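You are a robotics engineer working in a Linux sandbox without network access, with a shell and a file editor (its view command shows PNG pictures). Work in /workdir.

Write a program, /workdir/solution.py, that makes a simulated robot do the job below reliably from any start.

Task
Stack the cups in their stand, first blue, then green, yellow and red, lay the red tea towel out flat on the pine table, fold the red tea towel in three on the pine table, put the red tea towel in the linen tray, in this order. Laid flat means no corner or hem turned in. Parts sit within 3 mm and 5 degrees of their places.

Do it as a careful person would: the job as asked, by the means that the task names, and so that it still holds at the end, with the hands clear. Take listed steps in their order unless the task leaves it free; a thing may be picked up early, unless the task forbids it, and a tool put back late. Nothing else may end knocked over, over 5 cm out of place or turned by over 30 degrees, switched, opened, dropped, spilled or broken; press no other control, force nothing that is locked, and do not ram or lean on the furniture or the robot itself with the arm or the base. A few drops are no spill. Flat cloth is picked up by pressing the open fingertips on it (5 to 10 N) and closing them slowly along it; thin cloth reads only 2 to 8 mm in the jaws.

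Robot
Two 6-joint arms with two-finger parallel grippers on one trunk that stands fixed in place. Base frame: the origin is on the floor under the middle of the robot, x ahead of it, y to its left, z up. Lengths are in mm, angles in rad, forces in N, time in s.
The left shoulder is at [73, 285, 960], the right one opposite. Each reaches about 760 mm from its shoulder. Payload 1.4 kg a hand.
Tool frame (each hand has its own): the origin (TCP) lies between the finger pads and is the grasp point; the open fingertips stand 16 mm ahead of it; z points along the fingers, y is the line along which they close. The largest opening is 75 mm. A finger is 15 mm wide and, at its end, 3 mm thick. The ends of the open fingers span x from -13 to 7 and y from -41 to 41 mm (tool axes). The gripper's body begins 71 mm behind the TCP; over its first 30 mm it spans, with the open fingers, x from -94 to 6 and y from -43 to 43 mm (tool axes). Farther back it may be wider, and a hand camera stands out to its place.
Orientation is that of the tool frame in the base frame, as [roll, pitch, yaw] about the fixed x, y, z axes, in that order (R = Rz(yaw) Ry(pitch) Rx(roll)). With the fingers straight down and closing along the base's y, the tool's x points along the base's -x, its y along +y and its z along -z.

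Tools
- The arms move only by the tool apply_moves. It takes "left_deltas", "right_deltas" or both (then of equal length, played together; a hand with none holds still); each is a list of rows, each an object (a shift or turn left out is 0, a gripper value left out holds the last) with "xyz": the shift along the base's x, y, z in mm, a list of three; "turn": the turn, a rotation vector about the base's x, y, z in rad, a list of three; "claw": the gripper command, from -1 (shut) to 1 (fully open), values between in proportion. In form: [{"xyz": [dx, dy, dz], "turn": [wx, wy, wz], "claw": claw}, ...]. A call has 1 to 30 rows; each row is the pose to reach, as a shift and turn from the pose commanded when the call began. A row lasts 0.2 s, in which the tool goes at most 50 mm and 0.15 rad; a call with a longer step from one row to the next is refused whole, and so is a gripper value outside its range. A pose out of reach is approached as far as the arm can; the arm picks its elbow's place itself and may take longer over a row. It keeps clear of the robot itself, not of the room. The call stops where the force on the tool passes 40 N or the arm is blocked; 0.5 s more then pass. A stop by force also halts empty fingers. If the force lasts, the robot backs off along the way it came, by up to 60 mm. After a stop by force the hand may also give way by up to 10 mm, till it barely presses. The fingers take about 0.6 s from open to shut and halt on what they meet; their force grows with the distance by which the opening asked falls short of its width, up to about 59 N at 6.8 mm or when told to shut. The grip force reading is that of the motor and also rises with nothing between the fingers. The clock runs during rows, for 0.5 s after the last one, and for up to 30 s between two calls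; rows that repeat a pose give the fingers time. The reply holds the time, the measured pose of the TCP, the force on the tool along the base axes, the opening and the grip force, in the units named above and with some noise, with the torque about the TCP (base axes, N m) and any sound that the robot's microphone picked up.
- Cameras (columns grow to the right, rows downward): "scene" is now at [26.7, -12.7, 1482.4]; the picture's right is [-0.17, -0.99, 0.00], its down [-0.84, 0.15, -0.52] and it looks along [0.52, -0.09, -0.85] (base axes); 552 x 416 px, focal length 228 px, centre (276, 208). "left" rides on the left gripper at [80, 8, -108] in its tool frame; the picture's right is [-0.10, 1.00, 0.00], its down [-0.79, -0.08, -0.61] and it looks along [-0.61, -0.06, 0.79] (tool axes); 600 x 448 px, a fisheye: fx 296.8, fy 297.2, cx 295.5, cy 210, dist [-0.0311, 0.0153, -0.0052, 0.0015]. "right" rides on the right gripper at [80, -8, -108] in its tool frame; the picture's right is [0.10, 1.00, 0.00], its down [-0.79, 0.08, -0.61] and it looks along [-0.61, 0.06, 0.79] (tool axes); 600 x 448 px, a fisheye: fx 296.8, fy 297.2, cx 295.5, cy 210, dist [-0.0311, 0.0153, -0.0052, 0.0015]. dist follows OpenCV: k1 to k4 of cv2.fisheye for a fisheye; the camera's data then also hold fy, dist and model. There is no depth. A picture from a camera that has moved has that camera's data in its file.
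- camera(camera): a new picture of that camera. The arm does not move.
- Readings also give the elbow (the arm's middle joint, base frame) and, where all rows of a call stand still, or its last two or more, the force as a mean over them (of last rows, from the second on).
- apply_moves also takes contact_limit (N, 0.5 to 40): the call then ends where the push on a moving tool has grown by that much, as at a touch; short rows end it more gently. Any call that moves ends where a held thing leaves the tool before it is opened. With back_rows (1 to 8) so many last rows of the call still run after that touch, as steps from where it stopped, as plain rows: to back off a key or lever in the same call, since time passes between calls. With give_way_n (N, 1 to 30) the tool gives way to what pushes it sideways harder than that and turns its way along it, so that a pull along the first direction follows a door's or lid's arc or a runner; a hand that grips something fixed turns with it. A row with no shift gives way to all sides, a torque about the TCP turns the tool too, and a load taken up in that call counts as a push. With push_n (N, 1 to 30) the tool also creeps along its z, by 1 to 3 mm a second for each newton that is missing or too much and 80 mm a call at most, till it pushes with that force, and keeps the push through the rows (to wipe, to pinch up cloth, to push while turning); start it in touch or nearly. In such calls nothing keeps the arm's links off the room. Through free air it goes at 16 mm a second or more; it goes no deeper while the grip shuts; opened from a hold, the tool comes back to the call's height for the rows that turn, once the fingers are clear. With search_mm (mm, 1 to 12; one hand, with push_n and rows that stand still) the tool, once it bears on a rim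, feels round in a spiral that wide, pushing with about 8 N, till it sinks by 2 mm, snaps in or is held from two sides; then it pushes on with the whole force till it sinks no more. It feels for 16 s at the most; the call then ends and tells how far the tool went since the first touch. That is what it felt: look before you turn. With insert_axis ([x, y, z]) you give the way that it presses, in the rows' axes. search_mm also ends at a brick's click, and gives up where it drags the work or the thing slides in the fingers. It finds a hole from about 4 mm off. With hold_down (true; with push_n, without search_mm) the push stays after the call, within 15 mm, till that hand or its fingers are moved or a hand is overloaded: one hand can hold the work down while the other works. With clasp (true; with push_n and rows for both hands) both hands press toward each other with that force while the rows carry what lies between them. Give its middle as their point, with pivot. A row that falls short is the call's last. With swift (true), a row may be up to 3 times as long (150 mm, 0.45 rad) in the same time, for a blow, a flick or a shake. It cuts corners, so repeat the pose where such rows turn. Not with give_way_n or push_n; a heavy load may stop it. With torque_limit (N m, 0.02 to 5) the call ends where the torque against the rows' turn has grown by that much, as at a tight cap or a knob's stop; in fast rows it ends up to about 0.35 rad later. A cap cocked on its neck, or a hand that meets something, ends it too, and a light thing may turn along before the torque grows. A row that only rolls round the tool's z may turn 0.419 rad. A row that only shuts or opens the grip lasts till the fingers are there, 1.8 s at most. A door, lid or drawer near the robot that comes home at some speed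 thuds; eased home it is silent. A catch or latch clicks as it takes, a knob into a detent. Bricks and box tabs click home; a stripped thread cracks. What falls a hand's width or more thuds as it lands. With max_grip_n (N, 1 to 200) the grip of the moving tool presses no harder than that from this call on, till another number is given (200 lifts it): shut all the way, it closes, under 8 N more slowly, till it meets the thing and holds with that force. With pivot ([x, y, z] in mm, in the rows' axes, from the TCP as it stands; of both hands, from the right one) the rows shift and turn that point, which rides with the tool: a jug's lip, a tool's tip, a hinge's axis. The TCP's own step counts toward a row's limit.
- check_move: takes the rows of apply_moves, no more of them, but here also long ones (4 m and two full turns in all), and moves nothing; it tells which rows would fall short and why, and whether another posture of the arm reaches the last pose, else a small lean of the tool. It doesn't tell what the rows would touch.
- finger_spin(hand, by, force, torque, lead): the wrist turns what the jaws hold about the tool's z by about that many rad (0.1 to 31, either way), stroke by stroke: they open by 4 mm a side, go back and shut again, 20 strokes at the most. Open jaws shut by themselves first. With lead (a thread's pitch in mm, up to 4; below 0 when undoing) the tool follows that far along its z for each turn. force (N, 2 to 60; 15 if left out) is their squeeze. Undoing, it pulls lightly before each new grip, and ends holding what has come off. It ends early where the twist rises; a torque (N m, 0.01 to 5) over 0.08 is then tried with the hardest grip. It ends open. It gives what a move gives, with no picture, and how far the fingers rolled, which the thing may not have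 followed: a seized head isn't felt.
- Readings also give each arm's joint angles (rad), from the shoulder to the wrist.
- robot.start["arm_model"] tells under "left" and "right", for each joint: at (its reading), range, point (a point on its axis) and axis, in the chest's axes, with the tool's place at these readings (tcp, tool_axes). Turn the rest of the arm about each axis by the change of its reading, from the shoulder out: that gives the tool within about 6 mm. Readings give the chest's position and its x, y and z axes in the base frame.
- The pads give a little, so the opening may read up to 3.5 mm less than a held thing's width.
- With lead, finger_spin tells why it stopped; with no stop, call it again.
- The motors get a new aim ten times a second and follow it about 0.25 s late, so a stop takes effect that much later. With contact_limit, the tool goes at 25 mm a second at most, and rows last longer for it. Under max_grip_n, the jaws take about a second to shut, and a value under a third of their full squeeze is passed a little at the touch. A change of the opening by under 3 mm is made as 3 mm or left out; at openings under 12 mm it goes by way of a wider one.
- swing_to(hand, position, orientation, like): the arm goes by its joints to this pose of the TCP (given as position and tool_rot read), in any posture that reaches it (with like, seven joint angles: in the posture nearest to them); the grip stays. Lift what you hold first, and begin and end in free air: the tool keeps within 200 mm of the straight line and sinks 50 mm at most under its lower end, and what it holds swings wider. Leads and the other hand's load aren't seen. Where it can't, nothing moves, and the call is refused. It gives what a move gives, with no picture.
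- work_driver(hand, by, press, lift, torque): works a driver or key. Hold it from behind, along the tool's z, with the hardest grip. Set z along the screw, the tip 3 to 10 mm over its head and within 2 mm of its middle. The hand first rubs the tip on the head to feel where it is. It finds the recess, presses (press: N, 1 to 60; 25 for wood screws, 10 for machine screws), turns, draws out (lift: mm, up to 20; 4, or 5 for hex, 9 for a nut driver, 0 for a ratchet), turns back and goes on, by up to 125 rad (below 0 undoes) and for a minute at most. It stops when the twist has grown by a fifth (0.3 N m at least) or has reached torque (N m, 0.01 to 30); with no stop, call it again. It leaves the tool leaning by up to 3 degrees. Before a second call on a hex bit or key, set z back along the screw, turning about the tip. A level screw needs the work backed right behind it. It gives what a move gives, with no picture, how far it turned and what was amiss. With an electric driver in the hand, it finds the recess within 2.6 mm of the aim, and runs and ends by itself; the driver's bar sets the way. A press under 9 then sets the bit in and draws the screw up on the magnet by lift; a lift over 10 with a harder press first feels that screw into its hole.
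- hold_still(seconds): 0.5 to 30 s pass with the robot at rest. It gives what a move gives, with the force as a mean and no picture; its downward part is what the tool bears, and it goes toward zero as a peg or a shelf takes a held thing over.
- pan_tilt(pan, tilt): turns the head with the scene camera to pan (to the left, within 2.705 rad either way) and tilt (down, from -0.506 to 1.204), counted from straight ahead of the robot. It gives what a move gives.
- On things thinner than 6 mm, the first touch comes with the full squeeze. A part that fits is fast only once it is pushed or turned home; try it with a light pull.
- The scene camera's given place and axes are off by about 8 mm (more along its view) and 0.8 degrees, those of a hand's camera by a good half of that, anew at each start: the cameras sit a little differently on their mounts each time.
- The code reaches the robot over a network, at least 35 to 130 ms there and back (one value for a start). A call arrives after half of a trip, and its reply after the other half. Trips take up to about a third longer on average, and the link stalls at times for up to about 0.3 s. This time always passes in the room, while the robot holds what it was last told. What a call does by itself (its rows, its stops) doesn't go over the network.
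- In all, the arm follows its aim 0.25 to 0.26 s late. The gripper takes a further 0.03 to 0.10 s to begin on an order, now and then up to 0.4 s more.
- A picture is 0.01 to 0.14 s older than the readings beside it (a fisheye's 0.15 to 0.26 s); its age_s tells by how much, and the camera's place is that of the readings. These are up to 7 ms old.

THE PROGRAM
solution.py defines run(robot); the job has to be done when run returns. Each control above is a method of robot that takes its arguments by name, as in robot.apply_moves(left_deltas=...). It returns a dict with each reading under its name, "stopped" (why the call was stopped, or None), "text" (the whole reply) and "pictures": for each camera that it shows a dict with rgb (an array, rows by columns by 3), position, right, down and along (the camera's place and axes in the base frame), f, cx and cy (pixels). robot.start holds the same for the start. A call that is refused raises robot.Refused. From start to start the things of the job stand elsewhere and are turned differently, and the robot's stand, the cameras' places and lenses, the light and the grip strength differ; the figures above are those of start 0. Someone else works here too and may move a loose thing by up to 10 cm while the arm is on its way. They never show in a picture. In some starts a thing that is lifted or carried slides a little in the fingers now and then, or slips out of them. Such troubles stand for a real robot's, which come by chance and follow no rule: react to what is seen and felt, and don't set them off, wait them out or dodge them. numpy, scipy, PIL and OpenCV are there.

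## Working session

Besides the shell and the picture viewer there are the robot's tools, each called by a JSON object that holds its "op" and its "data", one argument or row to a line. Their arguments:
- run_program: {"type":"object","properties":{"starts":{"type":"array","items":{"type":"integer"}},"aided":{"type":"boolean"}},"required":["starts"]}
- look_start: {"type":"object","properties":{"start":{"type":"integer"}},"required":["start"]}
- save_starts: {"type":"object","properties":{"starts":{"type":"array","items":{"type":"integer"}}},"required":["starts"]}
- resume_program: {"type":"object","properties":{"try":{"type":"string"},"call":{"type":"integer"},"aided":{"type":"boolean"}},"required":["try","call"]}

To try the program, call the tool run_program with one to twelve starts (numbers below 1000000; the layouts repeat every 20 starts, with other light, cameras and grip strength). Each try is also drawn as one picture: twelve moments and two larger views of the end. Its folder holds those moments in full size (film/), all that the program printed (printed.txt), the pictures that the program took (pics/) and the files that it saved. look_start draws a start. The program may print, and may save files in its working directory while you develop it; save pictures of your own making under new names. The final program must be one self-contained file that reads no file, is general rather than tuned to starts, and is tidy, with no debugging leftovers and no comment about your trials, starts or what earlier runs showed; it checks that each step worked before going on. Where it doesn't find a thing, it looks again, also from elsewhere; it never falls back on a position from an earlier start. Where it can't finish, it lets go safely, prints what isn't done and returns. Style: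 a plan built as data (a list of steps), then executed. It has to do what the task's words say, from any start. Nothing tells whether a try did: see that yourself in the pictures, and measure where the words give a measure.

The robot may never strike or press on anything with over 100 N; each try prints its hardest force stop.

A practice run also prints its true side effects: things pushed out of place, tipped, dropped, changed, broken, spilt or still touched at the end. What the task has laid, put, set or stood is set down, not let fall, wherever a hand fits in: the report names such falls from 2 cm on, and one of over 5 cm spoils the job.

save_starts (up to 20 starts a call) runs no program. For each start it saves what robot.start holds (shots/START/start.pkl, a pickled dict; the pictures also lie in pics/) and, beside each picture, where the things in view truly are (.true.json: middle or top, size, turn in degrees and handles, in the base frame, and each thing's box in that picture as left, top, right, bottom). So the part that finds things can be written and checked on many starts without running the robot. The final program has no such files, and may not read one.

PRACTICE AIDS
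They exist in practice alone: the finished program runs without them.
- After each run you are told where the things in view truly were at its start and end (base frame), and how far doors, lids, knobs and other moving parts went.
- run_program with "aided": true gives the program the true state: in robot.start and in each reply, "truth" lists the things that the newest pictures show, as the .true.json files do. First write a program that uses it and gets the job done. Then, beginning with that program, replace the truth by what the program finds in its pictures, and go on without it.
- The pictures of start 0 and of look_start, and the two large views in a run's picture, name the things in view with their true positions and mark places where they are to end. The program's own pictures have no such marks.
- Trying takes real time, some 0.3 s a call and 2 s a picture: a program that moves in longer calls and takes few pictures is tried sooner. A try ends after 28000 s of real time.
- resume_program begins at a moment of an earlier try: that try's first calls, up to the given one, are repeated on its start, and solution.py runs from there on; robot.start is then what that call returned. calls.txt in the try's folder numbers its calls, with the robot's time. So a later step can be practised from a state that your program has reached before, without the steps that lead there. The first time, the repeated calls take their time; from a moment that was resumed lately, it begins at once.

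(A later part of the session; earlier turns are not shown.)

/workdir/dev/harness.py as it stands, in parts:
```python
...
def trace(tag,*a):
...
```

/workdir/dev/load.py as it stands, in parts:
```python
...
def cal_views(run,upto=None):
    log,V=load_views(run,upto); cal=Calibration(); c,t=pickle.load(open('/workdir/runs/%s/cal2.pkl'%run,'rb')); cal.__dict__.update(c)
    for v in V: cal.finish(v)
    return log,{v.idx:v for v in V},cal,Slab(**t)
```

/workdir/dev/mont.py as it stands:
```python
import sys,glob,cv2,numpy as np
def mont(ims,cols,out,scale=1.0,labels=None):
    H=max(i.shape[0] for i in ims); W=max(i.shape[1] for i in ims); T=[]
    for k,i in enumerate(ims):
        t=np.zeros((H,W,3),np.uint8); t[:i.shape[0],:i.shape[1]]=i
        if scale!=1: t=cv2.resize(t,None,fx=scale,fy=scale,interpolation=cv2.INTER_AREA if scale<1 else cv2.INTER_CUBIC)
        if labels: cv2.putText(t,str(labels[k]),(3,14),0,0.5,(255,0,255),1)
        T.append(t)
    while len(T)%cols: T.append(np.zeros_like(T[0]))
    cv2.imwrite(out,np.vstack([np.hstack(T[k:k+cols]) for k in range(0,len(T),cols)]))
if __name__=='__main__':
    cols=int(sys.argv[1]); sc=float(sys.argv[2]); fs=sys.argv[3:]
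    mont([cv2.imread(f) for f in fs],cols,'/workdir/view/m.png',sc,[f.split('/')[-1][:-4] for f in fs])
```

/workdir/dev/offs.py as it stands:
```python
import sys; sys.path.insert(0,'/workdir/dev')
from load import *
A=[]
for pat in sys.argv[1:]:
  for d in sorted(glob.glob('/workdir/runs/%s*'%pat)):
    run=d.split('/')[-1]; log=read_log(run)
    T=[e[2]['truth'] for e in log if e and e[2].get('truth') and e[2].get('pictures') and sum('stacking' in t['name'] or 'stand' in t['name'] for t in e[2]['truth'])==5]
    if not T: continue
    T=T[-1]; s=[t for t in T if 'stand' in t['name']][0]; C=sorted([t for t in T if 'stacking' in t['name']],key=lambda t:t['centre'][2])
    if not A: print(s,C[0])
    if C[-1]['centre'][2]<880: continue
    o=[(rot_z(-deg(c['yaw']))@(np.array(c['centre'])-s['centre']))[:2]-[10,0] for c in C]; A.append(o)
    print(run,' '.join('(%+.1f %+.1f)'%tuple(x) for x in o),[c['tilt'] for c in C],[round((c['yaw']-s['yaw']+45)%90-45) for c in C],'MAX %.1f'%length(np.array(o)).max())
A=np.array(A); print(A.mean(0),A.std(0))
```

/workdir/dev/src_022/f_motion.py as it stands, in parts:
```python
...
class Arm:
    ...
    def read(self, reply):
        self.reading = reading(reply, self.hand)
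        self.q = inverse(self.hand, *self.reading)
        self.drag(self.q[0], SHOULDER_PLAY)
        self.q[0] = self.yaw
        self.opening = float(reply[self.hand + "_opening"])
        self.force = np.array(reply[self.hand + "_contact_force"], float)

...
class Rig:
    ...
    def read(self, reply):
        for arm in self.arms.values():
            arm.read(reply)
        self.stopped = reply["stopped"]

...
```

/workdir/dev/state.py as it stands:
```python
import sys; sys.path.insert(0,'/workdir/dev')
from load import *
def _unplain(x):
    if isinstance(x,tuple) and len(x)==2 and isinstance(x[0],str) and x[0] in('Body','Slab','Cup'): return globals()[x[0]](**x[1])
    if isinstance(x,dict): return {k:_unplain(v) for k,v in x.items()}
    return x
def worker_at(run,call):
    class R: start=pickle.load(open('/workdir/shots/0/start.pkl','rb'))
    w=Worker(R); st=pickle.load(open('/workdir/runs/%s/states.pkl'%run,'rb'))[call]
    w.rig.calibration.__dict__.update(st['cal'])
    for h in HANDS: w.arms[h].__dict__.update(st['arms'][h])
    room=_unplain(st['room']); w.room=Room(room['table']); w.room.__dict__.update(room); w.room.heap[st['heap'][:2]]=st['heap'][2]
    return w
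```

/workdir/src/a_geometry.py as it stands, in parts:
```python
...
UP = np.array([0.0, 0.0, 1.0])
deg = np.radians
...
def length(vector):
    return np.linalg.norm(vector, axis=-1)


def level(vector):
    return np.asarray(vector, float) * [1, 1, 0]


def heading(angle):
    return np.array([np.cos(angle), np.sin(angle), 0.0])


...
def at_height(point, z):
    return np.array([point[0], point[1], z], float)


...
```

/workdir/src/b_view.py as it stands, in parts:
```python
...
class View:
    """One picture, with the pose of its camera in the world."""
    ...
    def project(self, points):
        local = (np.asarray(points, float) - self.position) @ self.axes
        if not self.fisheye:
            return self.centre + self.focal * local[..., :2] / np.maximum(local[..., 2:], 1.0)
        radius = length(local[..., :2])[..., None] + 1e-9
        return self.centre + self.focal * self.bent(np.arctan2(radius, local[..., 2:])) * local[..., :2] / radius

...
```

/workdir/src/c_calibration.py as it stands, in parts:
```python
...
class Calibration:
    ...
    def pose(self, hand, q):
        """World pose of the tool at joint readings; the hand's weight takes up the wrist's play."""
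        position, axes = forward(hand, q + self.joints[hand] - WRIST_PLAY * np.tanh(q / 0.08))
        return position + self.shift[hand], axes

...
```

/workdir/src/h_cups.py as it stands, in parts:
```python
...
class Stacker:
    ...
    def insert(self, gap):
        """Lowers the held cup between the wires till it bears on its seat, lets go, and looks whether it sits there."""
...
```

```bash
cd /workdir; python3 dev/offs.py 040 | tail -16; for s in 160 161 162 164 166 172; do echo == $s; grep "SLIP\|stopped" runs/040_start$s/trace.txt | cut -c1-120; done; python3 - <<'E'
import re
for s in (161,162,172):
    print('==',s)
    for l in open('/workdir/runs/040_start%d/trace.txt'%s):
        p=l.split()
        if p[2]=='side': print(p[0],p[3],re.findall(r'm(\d\.\d\d)',l)[1::2],re.findall(r'\[[^\]]*\]',l)[-2:])
        if p[2]=='lower': print('   ',l.strip())
E
python3 dev/mont.py 10 0.42 $(ls runs/040_start161/t*_side.jpg | head -20) $(ls runs/040_start160/t*_side.jpg | head -10)
```

```text
{'name': 'wire cup stand', 'centre': [656.0, -486.0, 815.0], 'size': [80.0, 80.0, 151.0], 'yaw': 39.0, 'tilt': 0, 'foot_top_z': [740.0, 891.0]} {'name': 'stacking cup', 'centre': [650.0, -479.0, 769.0], 'size': [74.0, 54.0, 46.0], 'yaw': 128.0, 'tilt': 0, 'foot_top_z': [746.0, 792.0]}
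040_start160 (-0.8 +0.4) (-0.0 -0.2) (-0.0 -0.0) (+0.6 +0.6) [0, 0, 0, 0] [-1, -1, -2, -1] MAX 0.9
040_start161 (-1.0 +0.5) (-2.0 +0.7) (-1.0 +0.5) (-0.1 -1.5) [0, 0, 0, 0] [-1, -2, -1, -1] MAX 2.1
040_start162 (+1.0 -0.3) (+2.4 +0.2) (+2.4 +0.2) (+3.3 -0.0) [0, 0, 0, 0] [-4, 2, 2, 2] MAX 3.3
040_start164 (+1.7 -0.2) (+0.8 +0.0) (+0.7 -1.1) (-0.5 -0.4) [0, 0, 0, 0] [-1, -4, 2, 2] MAX 1.7
040_start166 (-1.5 -0.2) (-3.1 +1.3) (-2.4 +0.4) (-2.9 -1.0) [0, 0, 0, 0] [5, 5, -2, -2] MAX 3.3
040_start172 (-0.1 -1.2) (-0.8 -1.0) (-1.5 -0.6) (-0.8 -0.6) [0, 0, 0, 9] [-1, 2, 4, 8] MAX 1.6
[[-0.09 -0.18]
 [-0.45  0.18]
 [-0.3  -0.1 ]
 [-0.05 -0.48]] [[1.13 0.58]
 [1.77 0.74]
 [1.56 0.57]
 [1.85 0.67]]
== 160
34 66s SLIP the yellow cup is not where it was
60 111s SLIP the yellow cup is not where it was
86 155s SLIP the yellow cup is not where it was
112 198s [stopped] stopped in row 6 (right hand): the force on the tool passed its limit at 40 N (the readings are from 
113 198s SLIP the hand was stopped over the yellow cup
== 161
== 162
== 164
130 234s SLIP the yellow cup has slipped in the fingers
== 166
119 198s SLIP the yellow cup is not where it was
== 172
47 89s SLIP the blue cup is not where it was
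196 330s SLIP the hand was stopped over the red cup
221 360s SLIP the hand was stopped over the red cup
246 390s SLIP the hand was stopped over the red cup
271 421s SLIP the hand was stopped over the red cup
296 452s SLIP the hand was stopped over the red cup
321 483s SLIP the hand was stopped over the red cup
346 515s SLIP the hand was stopped over the red cup
371 546s SLIP the hand was stopped over the red cup
396 577s SLIP the hand was stopped over the red cup
== 161
54 blue ['0.90', '0.94'] ['[ 1.3  0.  -3. ]', '[0.7 0.2 0. ]']
    56 102s lower 123.0 [-0.6  0.2  1.4] [-1.5 -0.6  0.2]
    57 105s lower 21.0 [ 0.5 -2.  -0.5] [-0.1  0.5  0.5]
59 blue ['0.92', '0.96'] ['[ 1.4 -0.   0.2]', '[-1.8 -3.   0. ]']
    60 107s lower 16.0 [-0.5  0.6 -0.3] [ 1.3  0.8 -0.2]
    61 108s lower 7.0 [-0.8 -0.7  1.6] [-2.2  0.2  0.9]
62 blue ['0.84', '0.98'] ['[-2.8  0.   0.7]', '[-1.5 -3.1  0. ]']
64 blue ['0.83', '0.96'] ['[-2.1  0.   2.3]', '[-1.4 -1.7  0. ]']
67 blue ['0.85', '0.96'] ['[0.7 0.  1. ]', '[-1.6 -0.8  0. ]']
96 green ['0.57', '0.40'] ['[ 0.9 -0.  -0.2]', '[1.3 0.6 0. ]']
    98 178s lower 123.0 [-0.5  0.1  1. ] [ 0.1 -0.5  0.6]
    99 180s lower 60.0 [-0.5 -0.2  1.2] [0.6 0.3 1. ]
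101 green ['0.42', '0.79'] ['[0.9 0.  3. ]', '[-0.  -0.6  0. ]']
    102 182s lower 55.0 [-0.8  0.   0.4] [ 0.3 -0.1  0.4]
    103 183s lower 46.0 [-0.9 -0.5  1.5] [ 0.7 -0.2  0.8]
104 green ['0.62', '0.41'] ['[-0.9  0.   0.7]', '[3.7 1.2 0. ]']
106 green ['0.94', '0.65'] ['[-0.5 -0.   0.8]', '[-2.2 -0.7  0. ]']
109 green ['0.91', '0.74'] ['[ 0.3 -0.   0.4]', '[-1.6 -0.5  0. ]']
136 yellow ['0.77', '0.53'] ['[-1.4  0.  -0.5]', '[1.5 0.4 0. ]']
    138 254s lower 123.0 [-4.   0.9  5.2] [-0.3  1.1  0.7]
    139 256s lower 99.0 [-0.3  0.1 -1.6] [-0.2  0.7  1.1]
141 yellow ['0.79', '0.86'] ['[1.6 0.  2.8]', '[1.  0.5 0. ]']
    143 258s lower 94.0 [ 0.7 -0.7  0.1] [ 2.8 -1.2 -1.6]
    144 259s lower 85.0 [-0.5  0.8  2.3] [-0.3 -0.1  0.2]
145 yellow ['0.81', '0.65'] ['[-4.3 -0.   2.8]', '[3.8 2.6 0. ]']
147 yellow ['0.92', '0.97'] ['[-4.1 -0.   2.6]', '[-0.6 -0.   0. ]']
150 yellow ['0.85', '0.90'] ['[-3.6 -0.   2.3]', '[-0.6  0.9  0. ]']
183 red ['0.57', '0.58'] ['[-0.2 -0.  -1.2]', '[ 1.8 -2.   0. ]']
    185 336s lower 138.0 [-0.6 -0.4 -1. ] [-0.2 -0.1  0.3]
187 red ['0.78', '0.65'] ['[ 0.4 -0.   0.3]', '[ 0.3 -1.5  0. ]']
    189 339s lower 133.0 [-0.1  1.1 -0.3] [0.1 0.  0.8]
    190 341s lower 124.0 [-0.4 -0.1  1.2] [-0.2  0.   0.8]
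191 red ['0.97', '0.97'] ['[0.8 0.  1.3]', '[ 2.1 -0.8  0. ]']
193 red ['0.95', '0.91'] ['[ 1.4  0.  -0.6]', '[0.1 0.1 0. ]']
196 red ['0.98', '0.88'] ['[ 1.7  0.  -1. ]', '[ 0.2 -0.8  0. ]']
== 162
64 blue ['0.50', '0.51'] ['[ 3.5 -0.   4.3]', '[ 1.4 -0.5  0. ]']
    66 128s lower 123.0 [-1.   1.3  2. ] [0.6 0.5 0.3]
    67 131s lower 21.0 [-1.2 -0.8  1.4] [-0.1 -0.5  0.4]
69 blue ['0.87', '0.39'] ['[-2.5  0.   0.9]', '[-0.5 -0.4  0. ]']
    70 132s lower 16.0 [-0.4 -0.5  0.2] [0.  0.5 1.1]
    71 134s lower 7.0 [-2.1  0.1  3. ] [-1.6 -0.3  1. ]
72 blue ['0.85', '0.29'] ['[-1.3  0.   3. ]', '[-1.8  0.5  0. ]']
74 blue ['0.82', '0.28'] ['[ 0.8 -0.   0.7]', '[-1.7  1.   0. ]']
77 blue ['0.86', '0.32'] ['[-1.3 -0.   0.8]', '[-2.4 -0.7  0. ]']
104 green ['0.80', '0.45'] ['[4.2 0.  3.2]', '[ 2.  -0.3  0. ]']
    106 199s lower 123.0 [-3.7  1.6  5.5] [ 0.3 -0.2  1. ]
    107 201s lower 60.0 [-0.8  1.4  1.6] [ 0.7 -0.4  1.4]
109 green ['0.62', '0.80'] ['[2.1 0.  5.1]', '[-0.7 -2.5  0. ]']
    112 204s lower 55.0 [-1.   0.3  1.4] [-0.6 -0.9 -0.1]
    113 206s lower 46.0 [-0.2  0.1  0.6] [ 0.8 -0.1  1.3]
114 green ['0.72', '0.37'] ['[ 0.2 -0.   1.1]', '[-1.8 -2.1  0. ]']
116 green ['0.92', '0.43'] ['[0.3 0.  5.9]', '[-1.7 -2.1  0. ]']
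119 green ['0.88', '0.57'] ['[ 0.3 -0.   5. ]', '[-1.5 -2.3  0. ]']
146 yellow ['0.60', '0.88'] ['[ 6.  -0.   4.3]', '[ 2.4 -0.3  0. ]']
149 yellow ['0.93', '0.90'] ['[-4.2  0.   2.3]', '[ 0.7 -1.8  0. ]']
152 yellow ['0.73', '0.38'] ['[-2.8 -0.   2. ]', '[ 1.9 -2.2  0. ]']
    154 274s lower 123.0 [-1.6 -0.6  1.9] [-0.3  0.1  0.4]
    155 275s lower 99.0 [-0.7 -0.4  1.7] [0.3 1.3 1.4]
157 yellow ['0.73', '0.89'] ['[-0.7 -0.   5.3]', '[2.3 0.9 0. ]']
    159 277s lower 94.0 [ 0.  -0.2 -0.3] [ 0.6 -0.6 -2.9]
    160 279s lower 85.0 [-1.4  1.   2.2] [ 0.  -0.5  1.5]
161 yellow ['0.63', '0.56'] ['[0.1 0.  5.5]', '[6.1 1.2 0. ]']
163 yellow ['0.94', '0.90'] ['[1.1 0.  4.2]', '[ 0.3 -1.   0. ]']
166 yellow ['0.96', '0.94'] ['[1.5 0.  3.4]', '[ 1.3 -0.9  0. ]']
180 red ['0.97', '0.77'] ['[2.6 0.  2.4]', '[ 0.9 -0.8  0. ]']
    182 316s lower 138.0 [ 0.4 -1.6 -0.3] [ 0.7 -1.  -0.3]
184 red ['0.84', '0.91'] ['[ 0.4 -0.   4.8]', '[ 1.3 -1.8  0. ]']
    187 319s lower 133.0 [-2.1 -0.1  1.7] [-1.9  0.7 -0.2]
    188 321s lower 124.0 [0.3 0.4 0.3] [ 0.1  1.  -0.5]
189 red ['0.97', '0.97'] ['[ 0.1 -0.   4.6]', '[ 1.5 -1.6  0. ]']
191 red ['0.97', '0.78'] ['[-0.6  0.   4.2]', '[ 0.2 -0.8  0. ]']
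194 red ['0.96', '0.82'] ['[-1.1 -0.   3.5]', '[ 0.1 -0.8  0. ]']
== 172
95 blue ['1.00', '0.96'] ['[0.8 0.  1.6]', '[1.3 1.6 0. ]']
98 blue ['0.97', '0.96'] ['[-0.1 -0.   2.2]', '[ 1.2 -0.1  0. ]']
    100 172s lower 123.0 [-0.4 -0.2  0.7] [ 0.8 -0.6  0.3]
    101 175s lower 21.0 [ 1.3 -0.2 -0.7] [ 0.3 -0.3  0.5]
103 blue ['0.73', '1.00'] ['[ 4.2 -0.   7.5]', '[-1.1 -4.8  0. ]']
    106 179s lower 16.0 [-1.7 -1.5  1.8] [-0.4 -0.3  0.7]
    107 180s lower 7.0 [ 0.2  1.  -0.1] [ 1.3 -0.6  0.1]
108 blue ['0.77', '0.93'] ['[-0.2  0.   7.8]', '[-1.2 -1.7  0. ]']
110 blue ['0.84', '1.00'] ['[-1.4  0.   8.6]', '[-1.1 -3.3  0. ]']
113 blue ['0.88', '1.00'] ['[ 0.7 -0.   9.1]', '[-1.9 -2.6  0. ]']
142 green ['0.91', '0.85'] ['[-3.   0.   0.7]', '[2.4 3.2 0. ]']
145 green ['0.91', '0.88'] ['[-1.7 -0.   1.8]', '[2.1 1.2 0. ]']
    147 257s lower 123.0 [-0.  -2.4  5.7] [-0.2  0.1  0.7]
    148 259s lower 60.0 [ 0.2 -1.2  0.5] [-0.4  1.   1.1]
150 green ['0.85', '0.33'] ['[ 1.5 -0.  -5.2]', '[-1.9 -1.6  0. ]']
    153 263s lower 55.0 [-1.6 -1.3  2.2] [-2.5  0.6  1.3]
    154 264s lower 46.0 [-6.5 -1.1 10.2] [-1.1  1.1  2.7]
155 green ['0.88', '0.42'] ['[-2.3 -0.  -6.3]', '[1.8 3.1 0. ]']
157 green ['0.90', '0.74'] ['[ 2.2  0.  -2.6]', '[-0.  -0.6  0. ]']
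160 green ['0.94', '0.77'] ['[ 1.6 -0.  -2.4]', '[ 1.3 -0.1  0. ]']
174 yellow ['1.00', '0.83'] ['[-0.9  0.   0.8]', '[2.5 3.7 0. ]']
    176 305s lower 123.0 [-0.2  1.8  0.5] [1.5 0.  0.1]
    177 306s lower 99.0 [-1.   1.1  0.2] [ 0.3 -0.3  0.4]
179 yellow ['0.91', '0.91'] ['[-0.3 -0.   3.3]', '[0.4 0.4 0. ]']
    182 310s lower 94.0 [ 1.7  0.7 -2.3] [ 2.5  1.  -1. ]
    183 311s lower 85.0 [-0.9 -0.7  0.8] [-0.4 -0.1  0.2]
184 yellow ['0.94', '0.81'] ['[-1.1 -0.   4.6]', '[ 0.2 -0.7  0. ]']
186 yellow ['0.93', '0.87'] ['[-1.  -0.   3.7]', '[-0.5 -1.6  0. ]']
189 yellow ['0.94', '0.97'] ['[-0.3 -0.   2.7]', '[-0.7 -1.2  0. ]']
442 red ['1.00', '0.98'] ['[-8.9  0.   1.3]', '[1.8 1.9 0. ]']
445 red ['1.00', '0.98'] ['[-0.5 -0.   1.4]', '[2.1 1.1 0. ]']
    447 659s lower 138.0 [-0.3 -2.   2.4] [0.9 1.  1.5]
449 red ['0.94', '0.94'] ['[ 0.5 -0.   0.6]', '[0.5 0.5 0. ]']
    452 662s lower 133.0 [-1.5 -1.   0.6] [-0.9  0.6  1.9]
    453 664s lower 124.0 [-6.3 -0.2  9.4] [-1.2  0.8  3.7]
454 red ['1.00', '0.67'] ['[-1.9  0.   2. ]', '[-0.3  2.4  0. ]']
456 red ['0.97', '0.97'] ['[ 0.3  0.  -0.1]', '[-1.   1.1  0. ]']
459 red ['0.94', '0.97'] ['[ 0.3  0.  -1.1]', '[-1.4  1.1  0. ]']ls: cannot access 'runs/040_start160/t*_side.jpg': No such file or directory
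```

View /workdir/view/m.png

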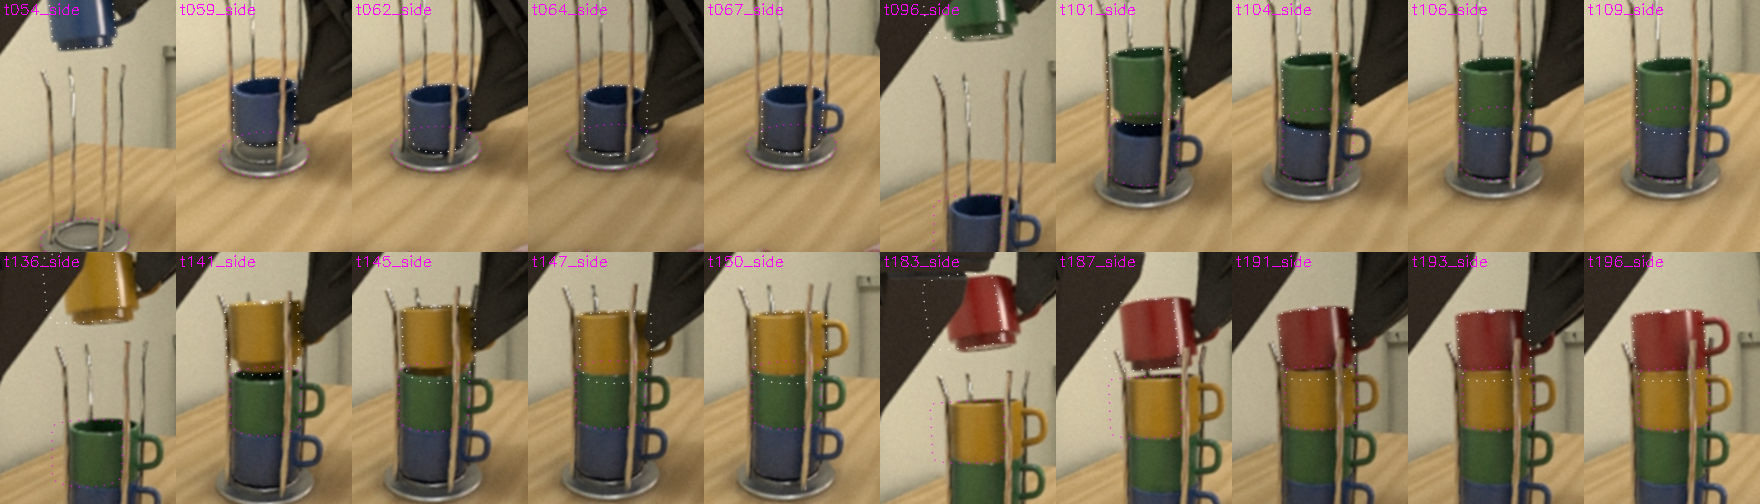

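```bash
cd /workdir; cat > dev/sideset.py <<'E'
exec(open('/workdir/dev/state.py').read())
import re
vec=lambda l:[np.array(x.split(),float) for x in re.findall(r'\[([-\d. ]+)\]',l)]
rows=[]
for pat in sys.argv[1:]:
  for d in sorted(glob.glob('/workdir/runs/%s*'%pat)):
    run=d.split('/')[-1]; L=open(d+'/trace.txt').read().splitlines(); R=[]; stage=0; ST=pickle.load(open(d+'/states.pkl','rb'))
    for l in L:
        p=l.split()
        if len(p)<3: continue
        if p[2]=='ADVANCE': col=p[3]; gap=int(p[4]); stage=0
        if p[2]=='lower' and not stage: stage=1
        if p[2]=='side':
            v=vec(l); ys=[float(x) for x in re.findall(r'y(-?\d+)',l)]
            R.append(dict(run=run,idx=int(p[0]),colour=col,gap=gap,cup=(v[0],deg(ys[0])),model=(v[2],deg(ys[2])),stage=stage)); stage+=stage>0
    if not R: continue
    log,V,cal,table=cal_views(run,{r['idx'] for r in R})
    for r in R:
        v=V[r['idx']]; T=v.truth or []; s=[t for t in T if 'stand' in t['name']]
        if not s: continue
        r['stand']=s[0]; r['pile']=sorted([t for t in T if 'stacking' in t['name'] and length(level(np.array(t['centre'])-s[0]['centre']))<30],key=lambda t:t['centre'][2])
        a=ST[r['idx']-1]['arms']['right']; r['right']=(cal.pose('right',a['q']),a['opening']); r['chroma']=cal.tint['left']
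        r['picture']=v.picture; r['pose']=(v.position,v.axes); r['tool']=v.tool; r['clear']=np.packbits(v.clear>0); r['opening']=v.opening
        rows.append(r)
pickle.dump(rows,open('/workdir/dev/side.pkl','wb')); print(len(rows))
E
python3 dev/sideset.py 040; cat > dev/sv.py <<'E'
import sys; sys.path.insert(0,'/workdir/dev')
from load import *
ROWS=pickle.load(open('/workdir/dev/side.pkl','rb'))
def view_of(r):
    v=View('left',r['picture']); v.position,v.axes=r['pose']; v.tool=r['tool']; v.opening=r['opening']; v.chroma-=r['chroma']; v.clear=np.unpackbits(r['clear'])[:448*600].reshape(448,600).astype(np.float32); return v
def foot(t): return np.array(t['centre'],float)-10*heading(deg(t['yaw']))-23*UP
if __name__=='__main__':
    ims=[];lab=[]
    for r in ROWS:
        if r['stage']==int(sys.argv[1]):
            v=view_of(r); c=np.round(v.project(at_height(r['model'][0],825))).astype(int); o=np.clip(c-[65,110],0,[470,228])
            ims.append(v.rgb[o[1]:o[1]+220,o[0]:o[0]+130,::-1][::-1,::-1]); lab.append('%s %d'%(r['run'][-3:],r['idx']))
    mont(ims,8,'/workdir/view/m.png',1.8,lab)
E
python3 dev/sv.py 1
```

```text
108
```

View /workdir/view/m.png

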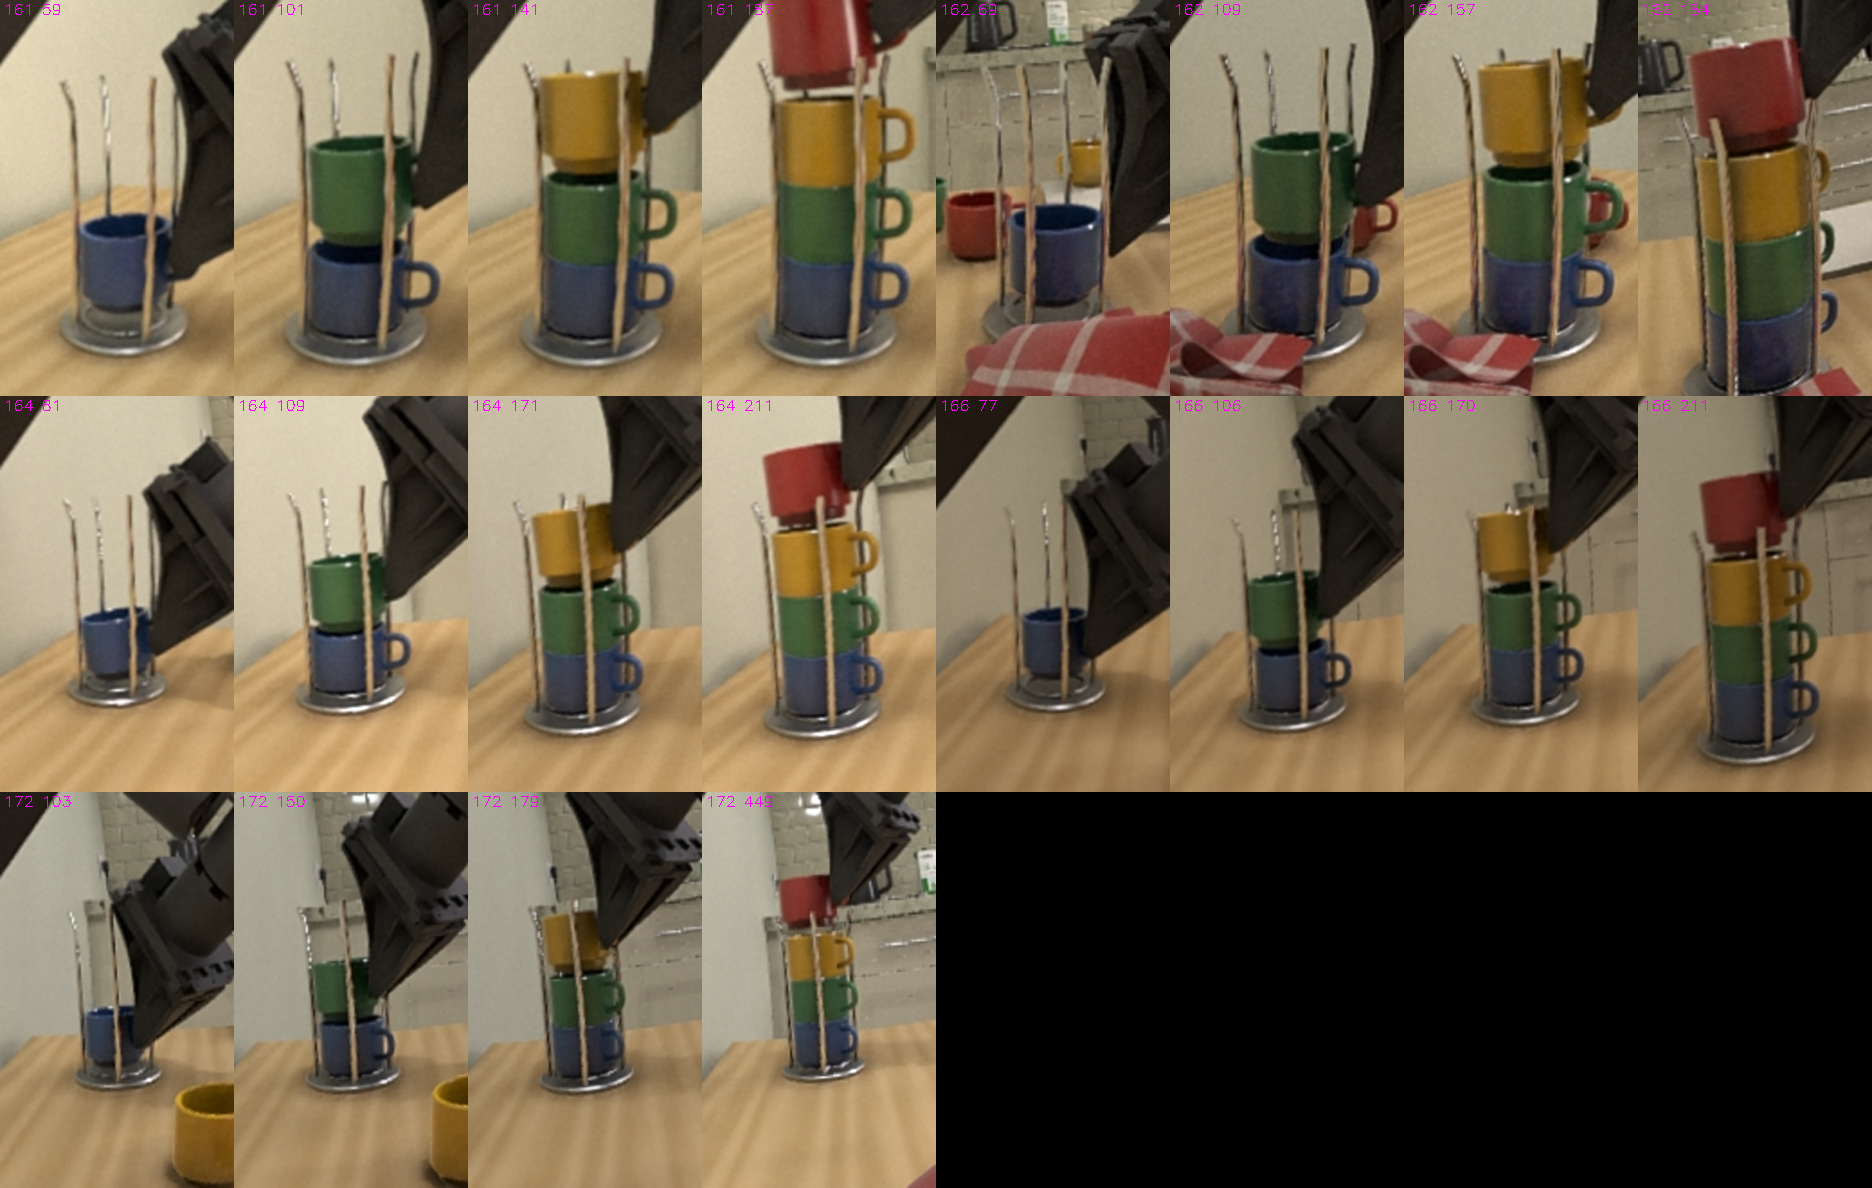

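```bash
cd /workdir; ls; wc -l src/*; cat dev/build.sh; ls runs | tail -20
```

```text
__pycache__
dev
pics
runs
shots
solution.py
src
src_bak_030
src_bak_031
src_bak_032
src_bak_039
start0
view
   147 src/a_geometry.py
   176 src/b_view.py
   239 src/c_calibration.py
   472 src/d_things.py
   112 src/e_room.py
   173 src/f_motion.py
   164 src/g_worker.py
   431 src/h_cups.py
   243 src/i_pinching.py
    90 src/j_outline.py
   423 src/k_towel.py
    55 src/l_plan.py
  2725 total
#!/bin/bash
# build.sh experiment.py... : sources + harness + experiment
cd /workdir; cat src/[a-y]*.py dev/harness.py "$@" > solution.py; python3 -m py_compile solution.py && wc -l solution.py
037_start138
038_start103
039_start140
039_start141
039_start142
039_start143
039_start144
039_start145
039_start146
039_start147
039_start148
039_start149
039_start150
039_start151
040_start160
040_start161
040_start162
040_start164
040_start166
040_start172
```

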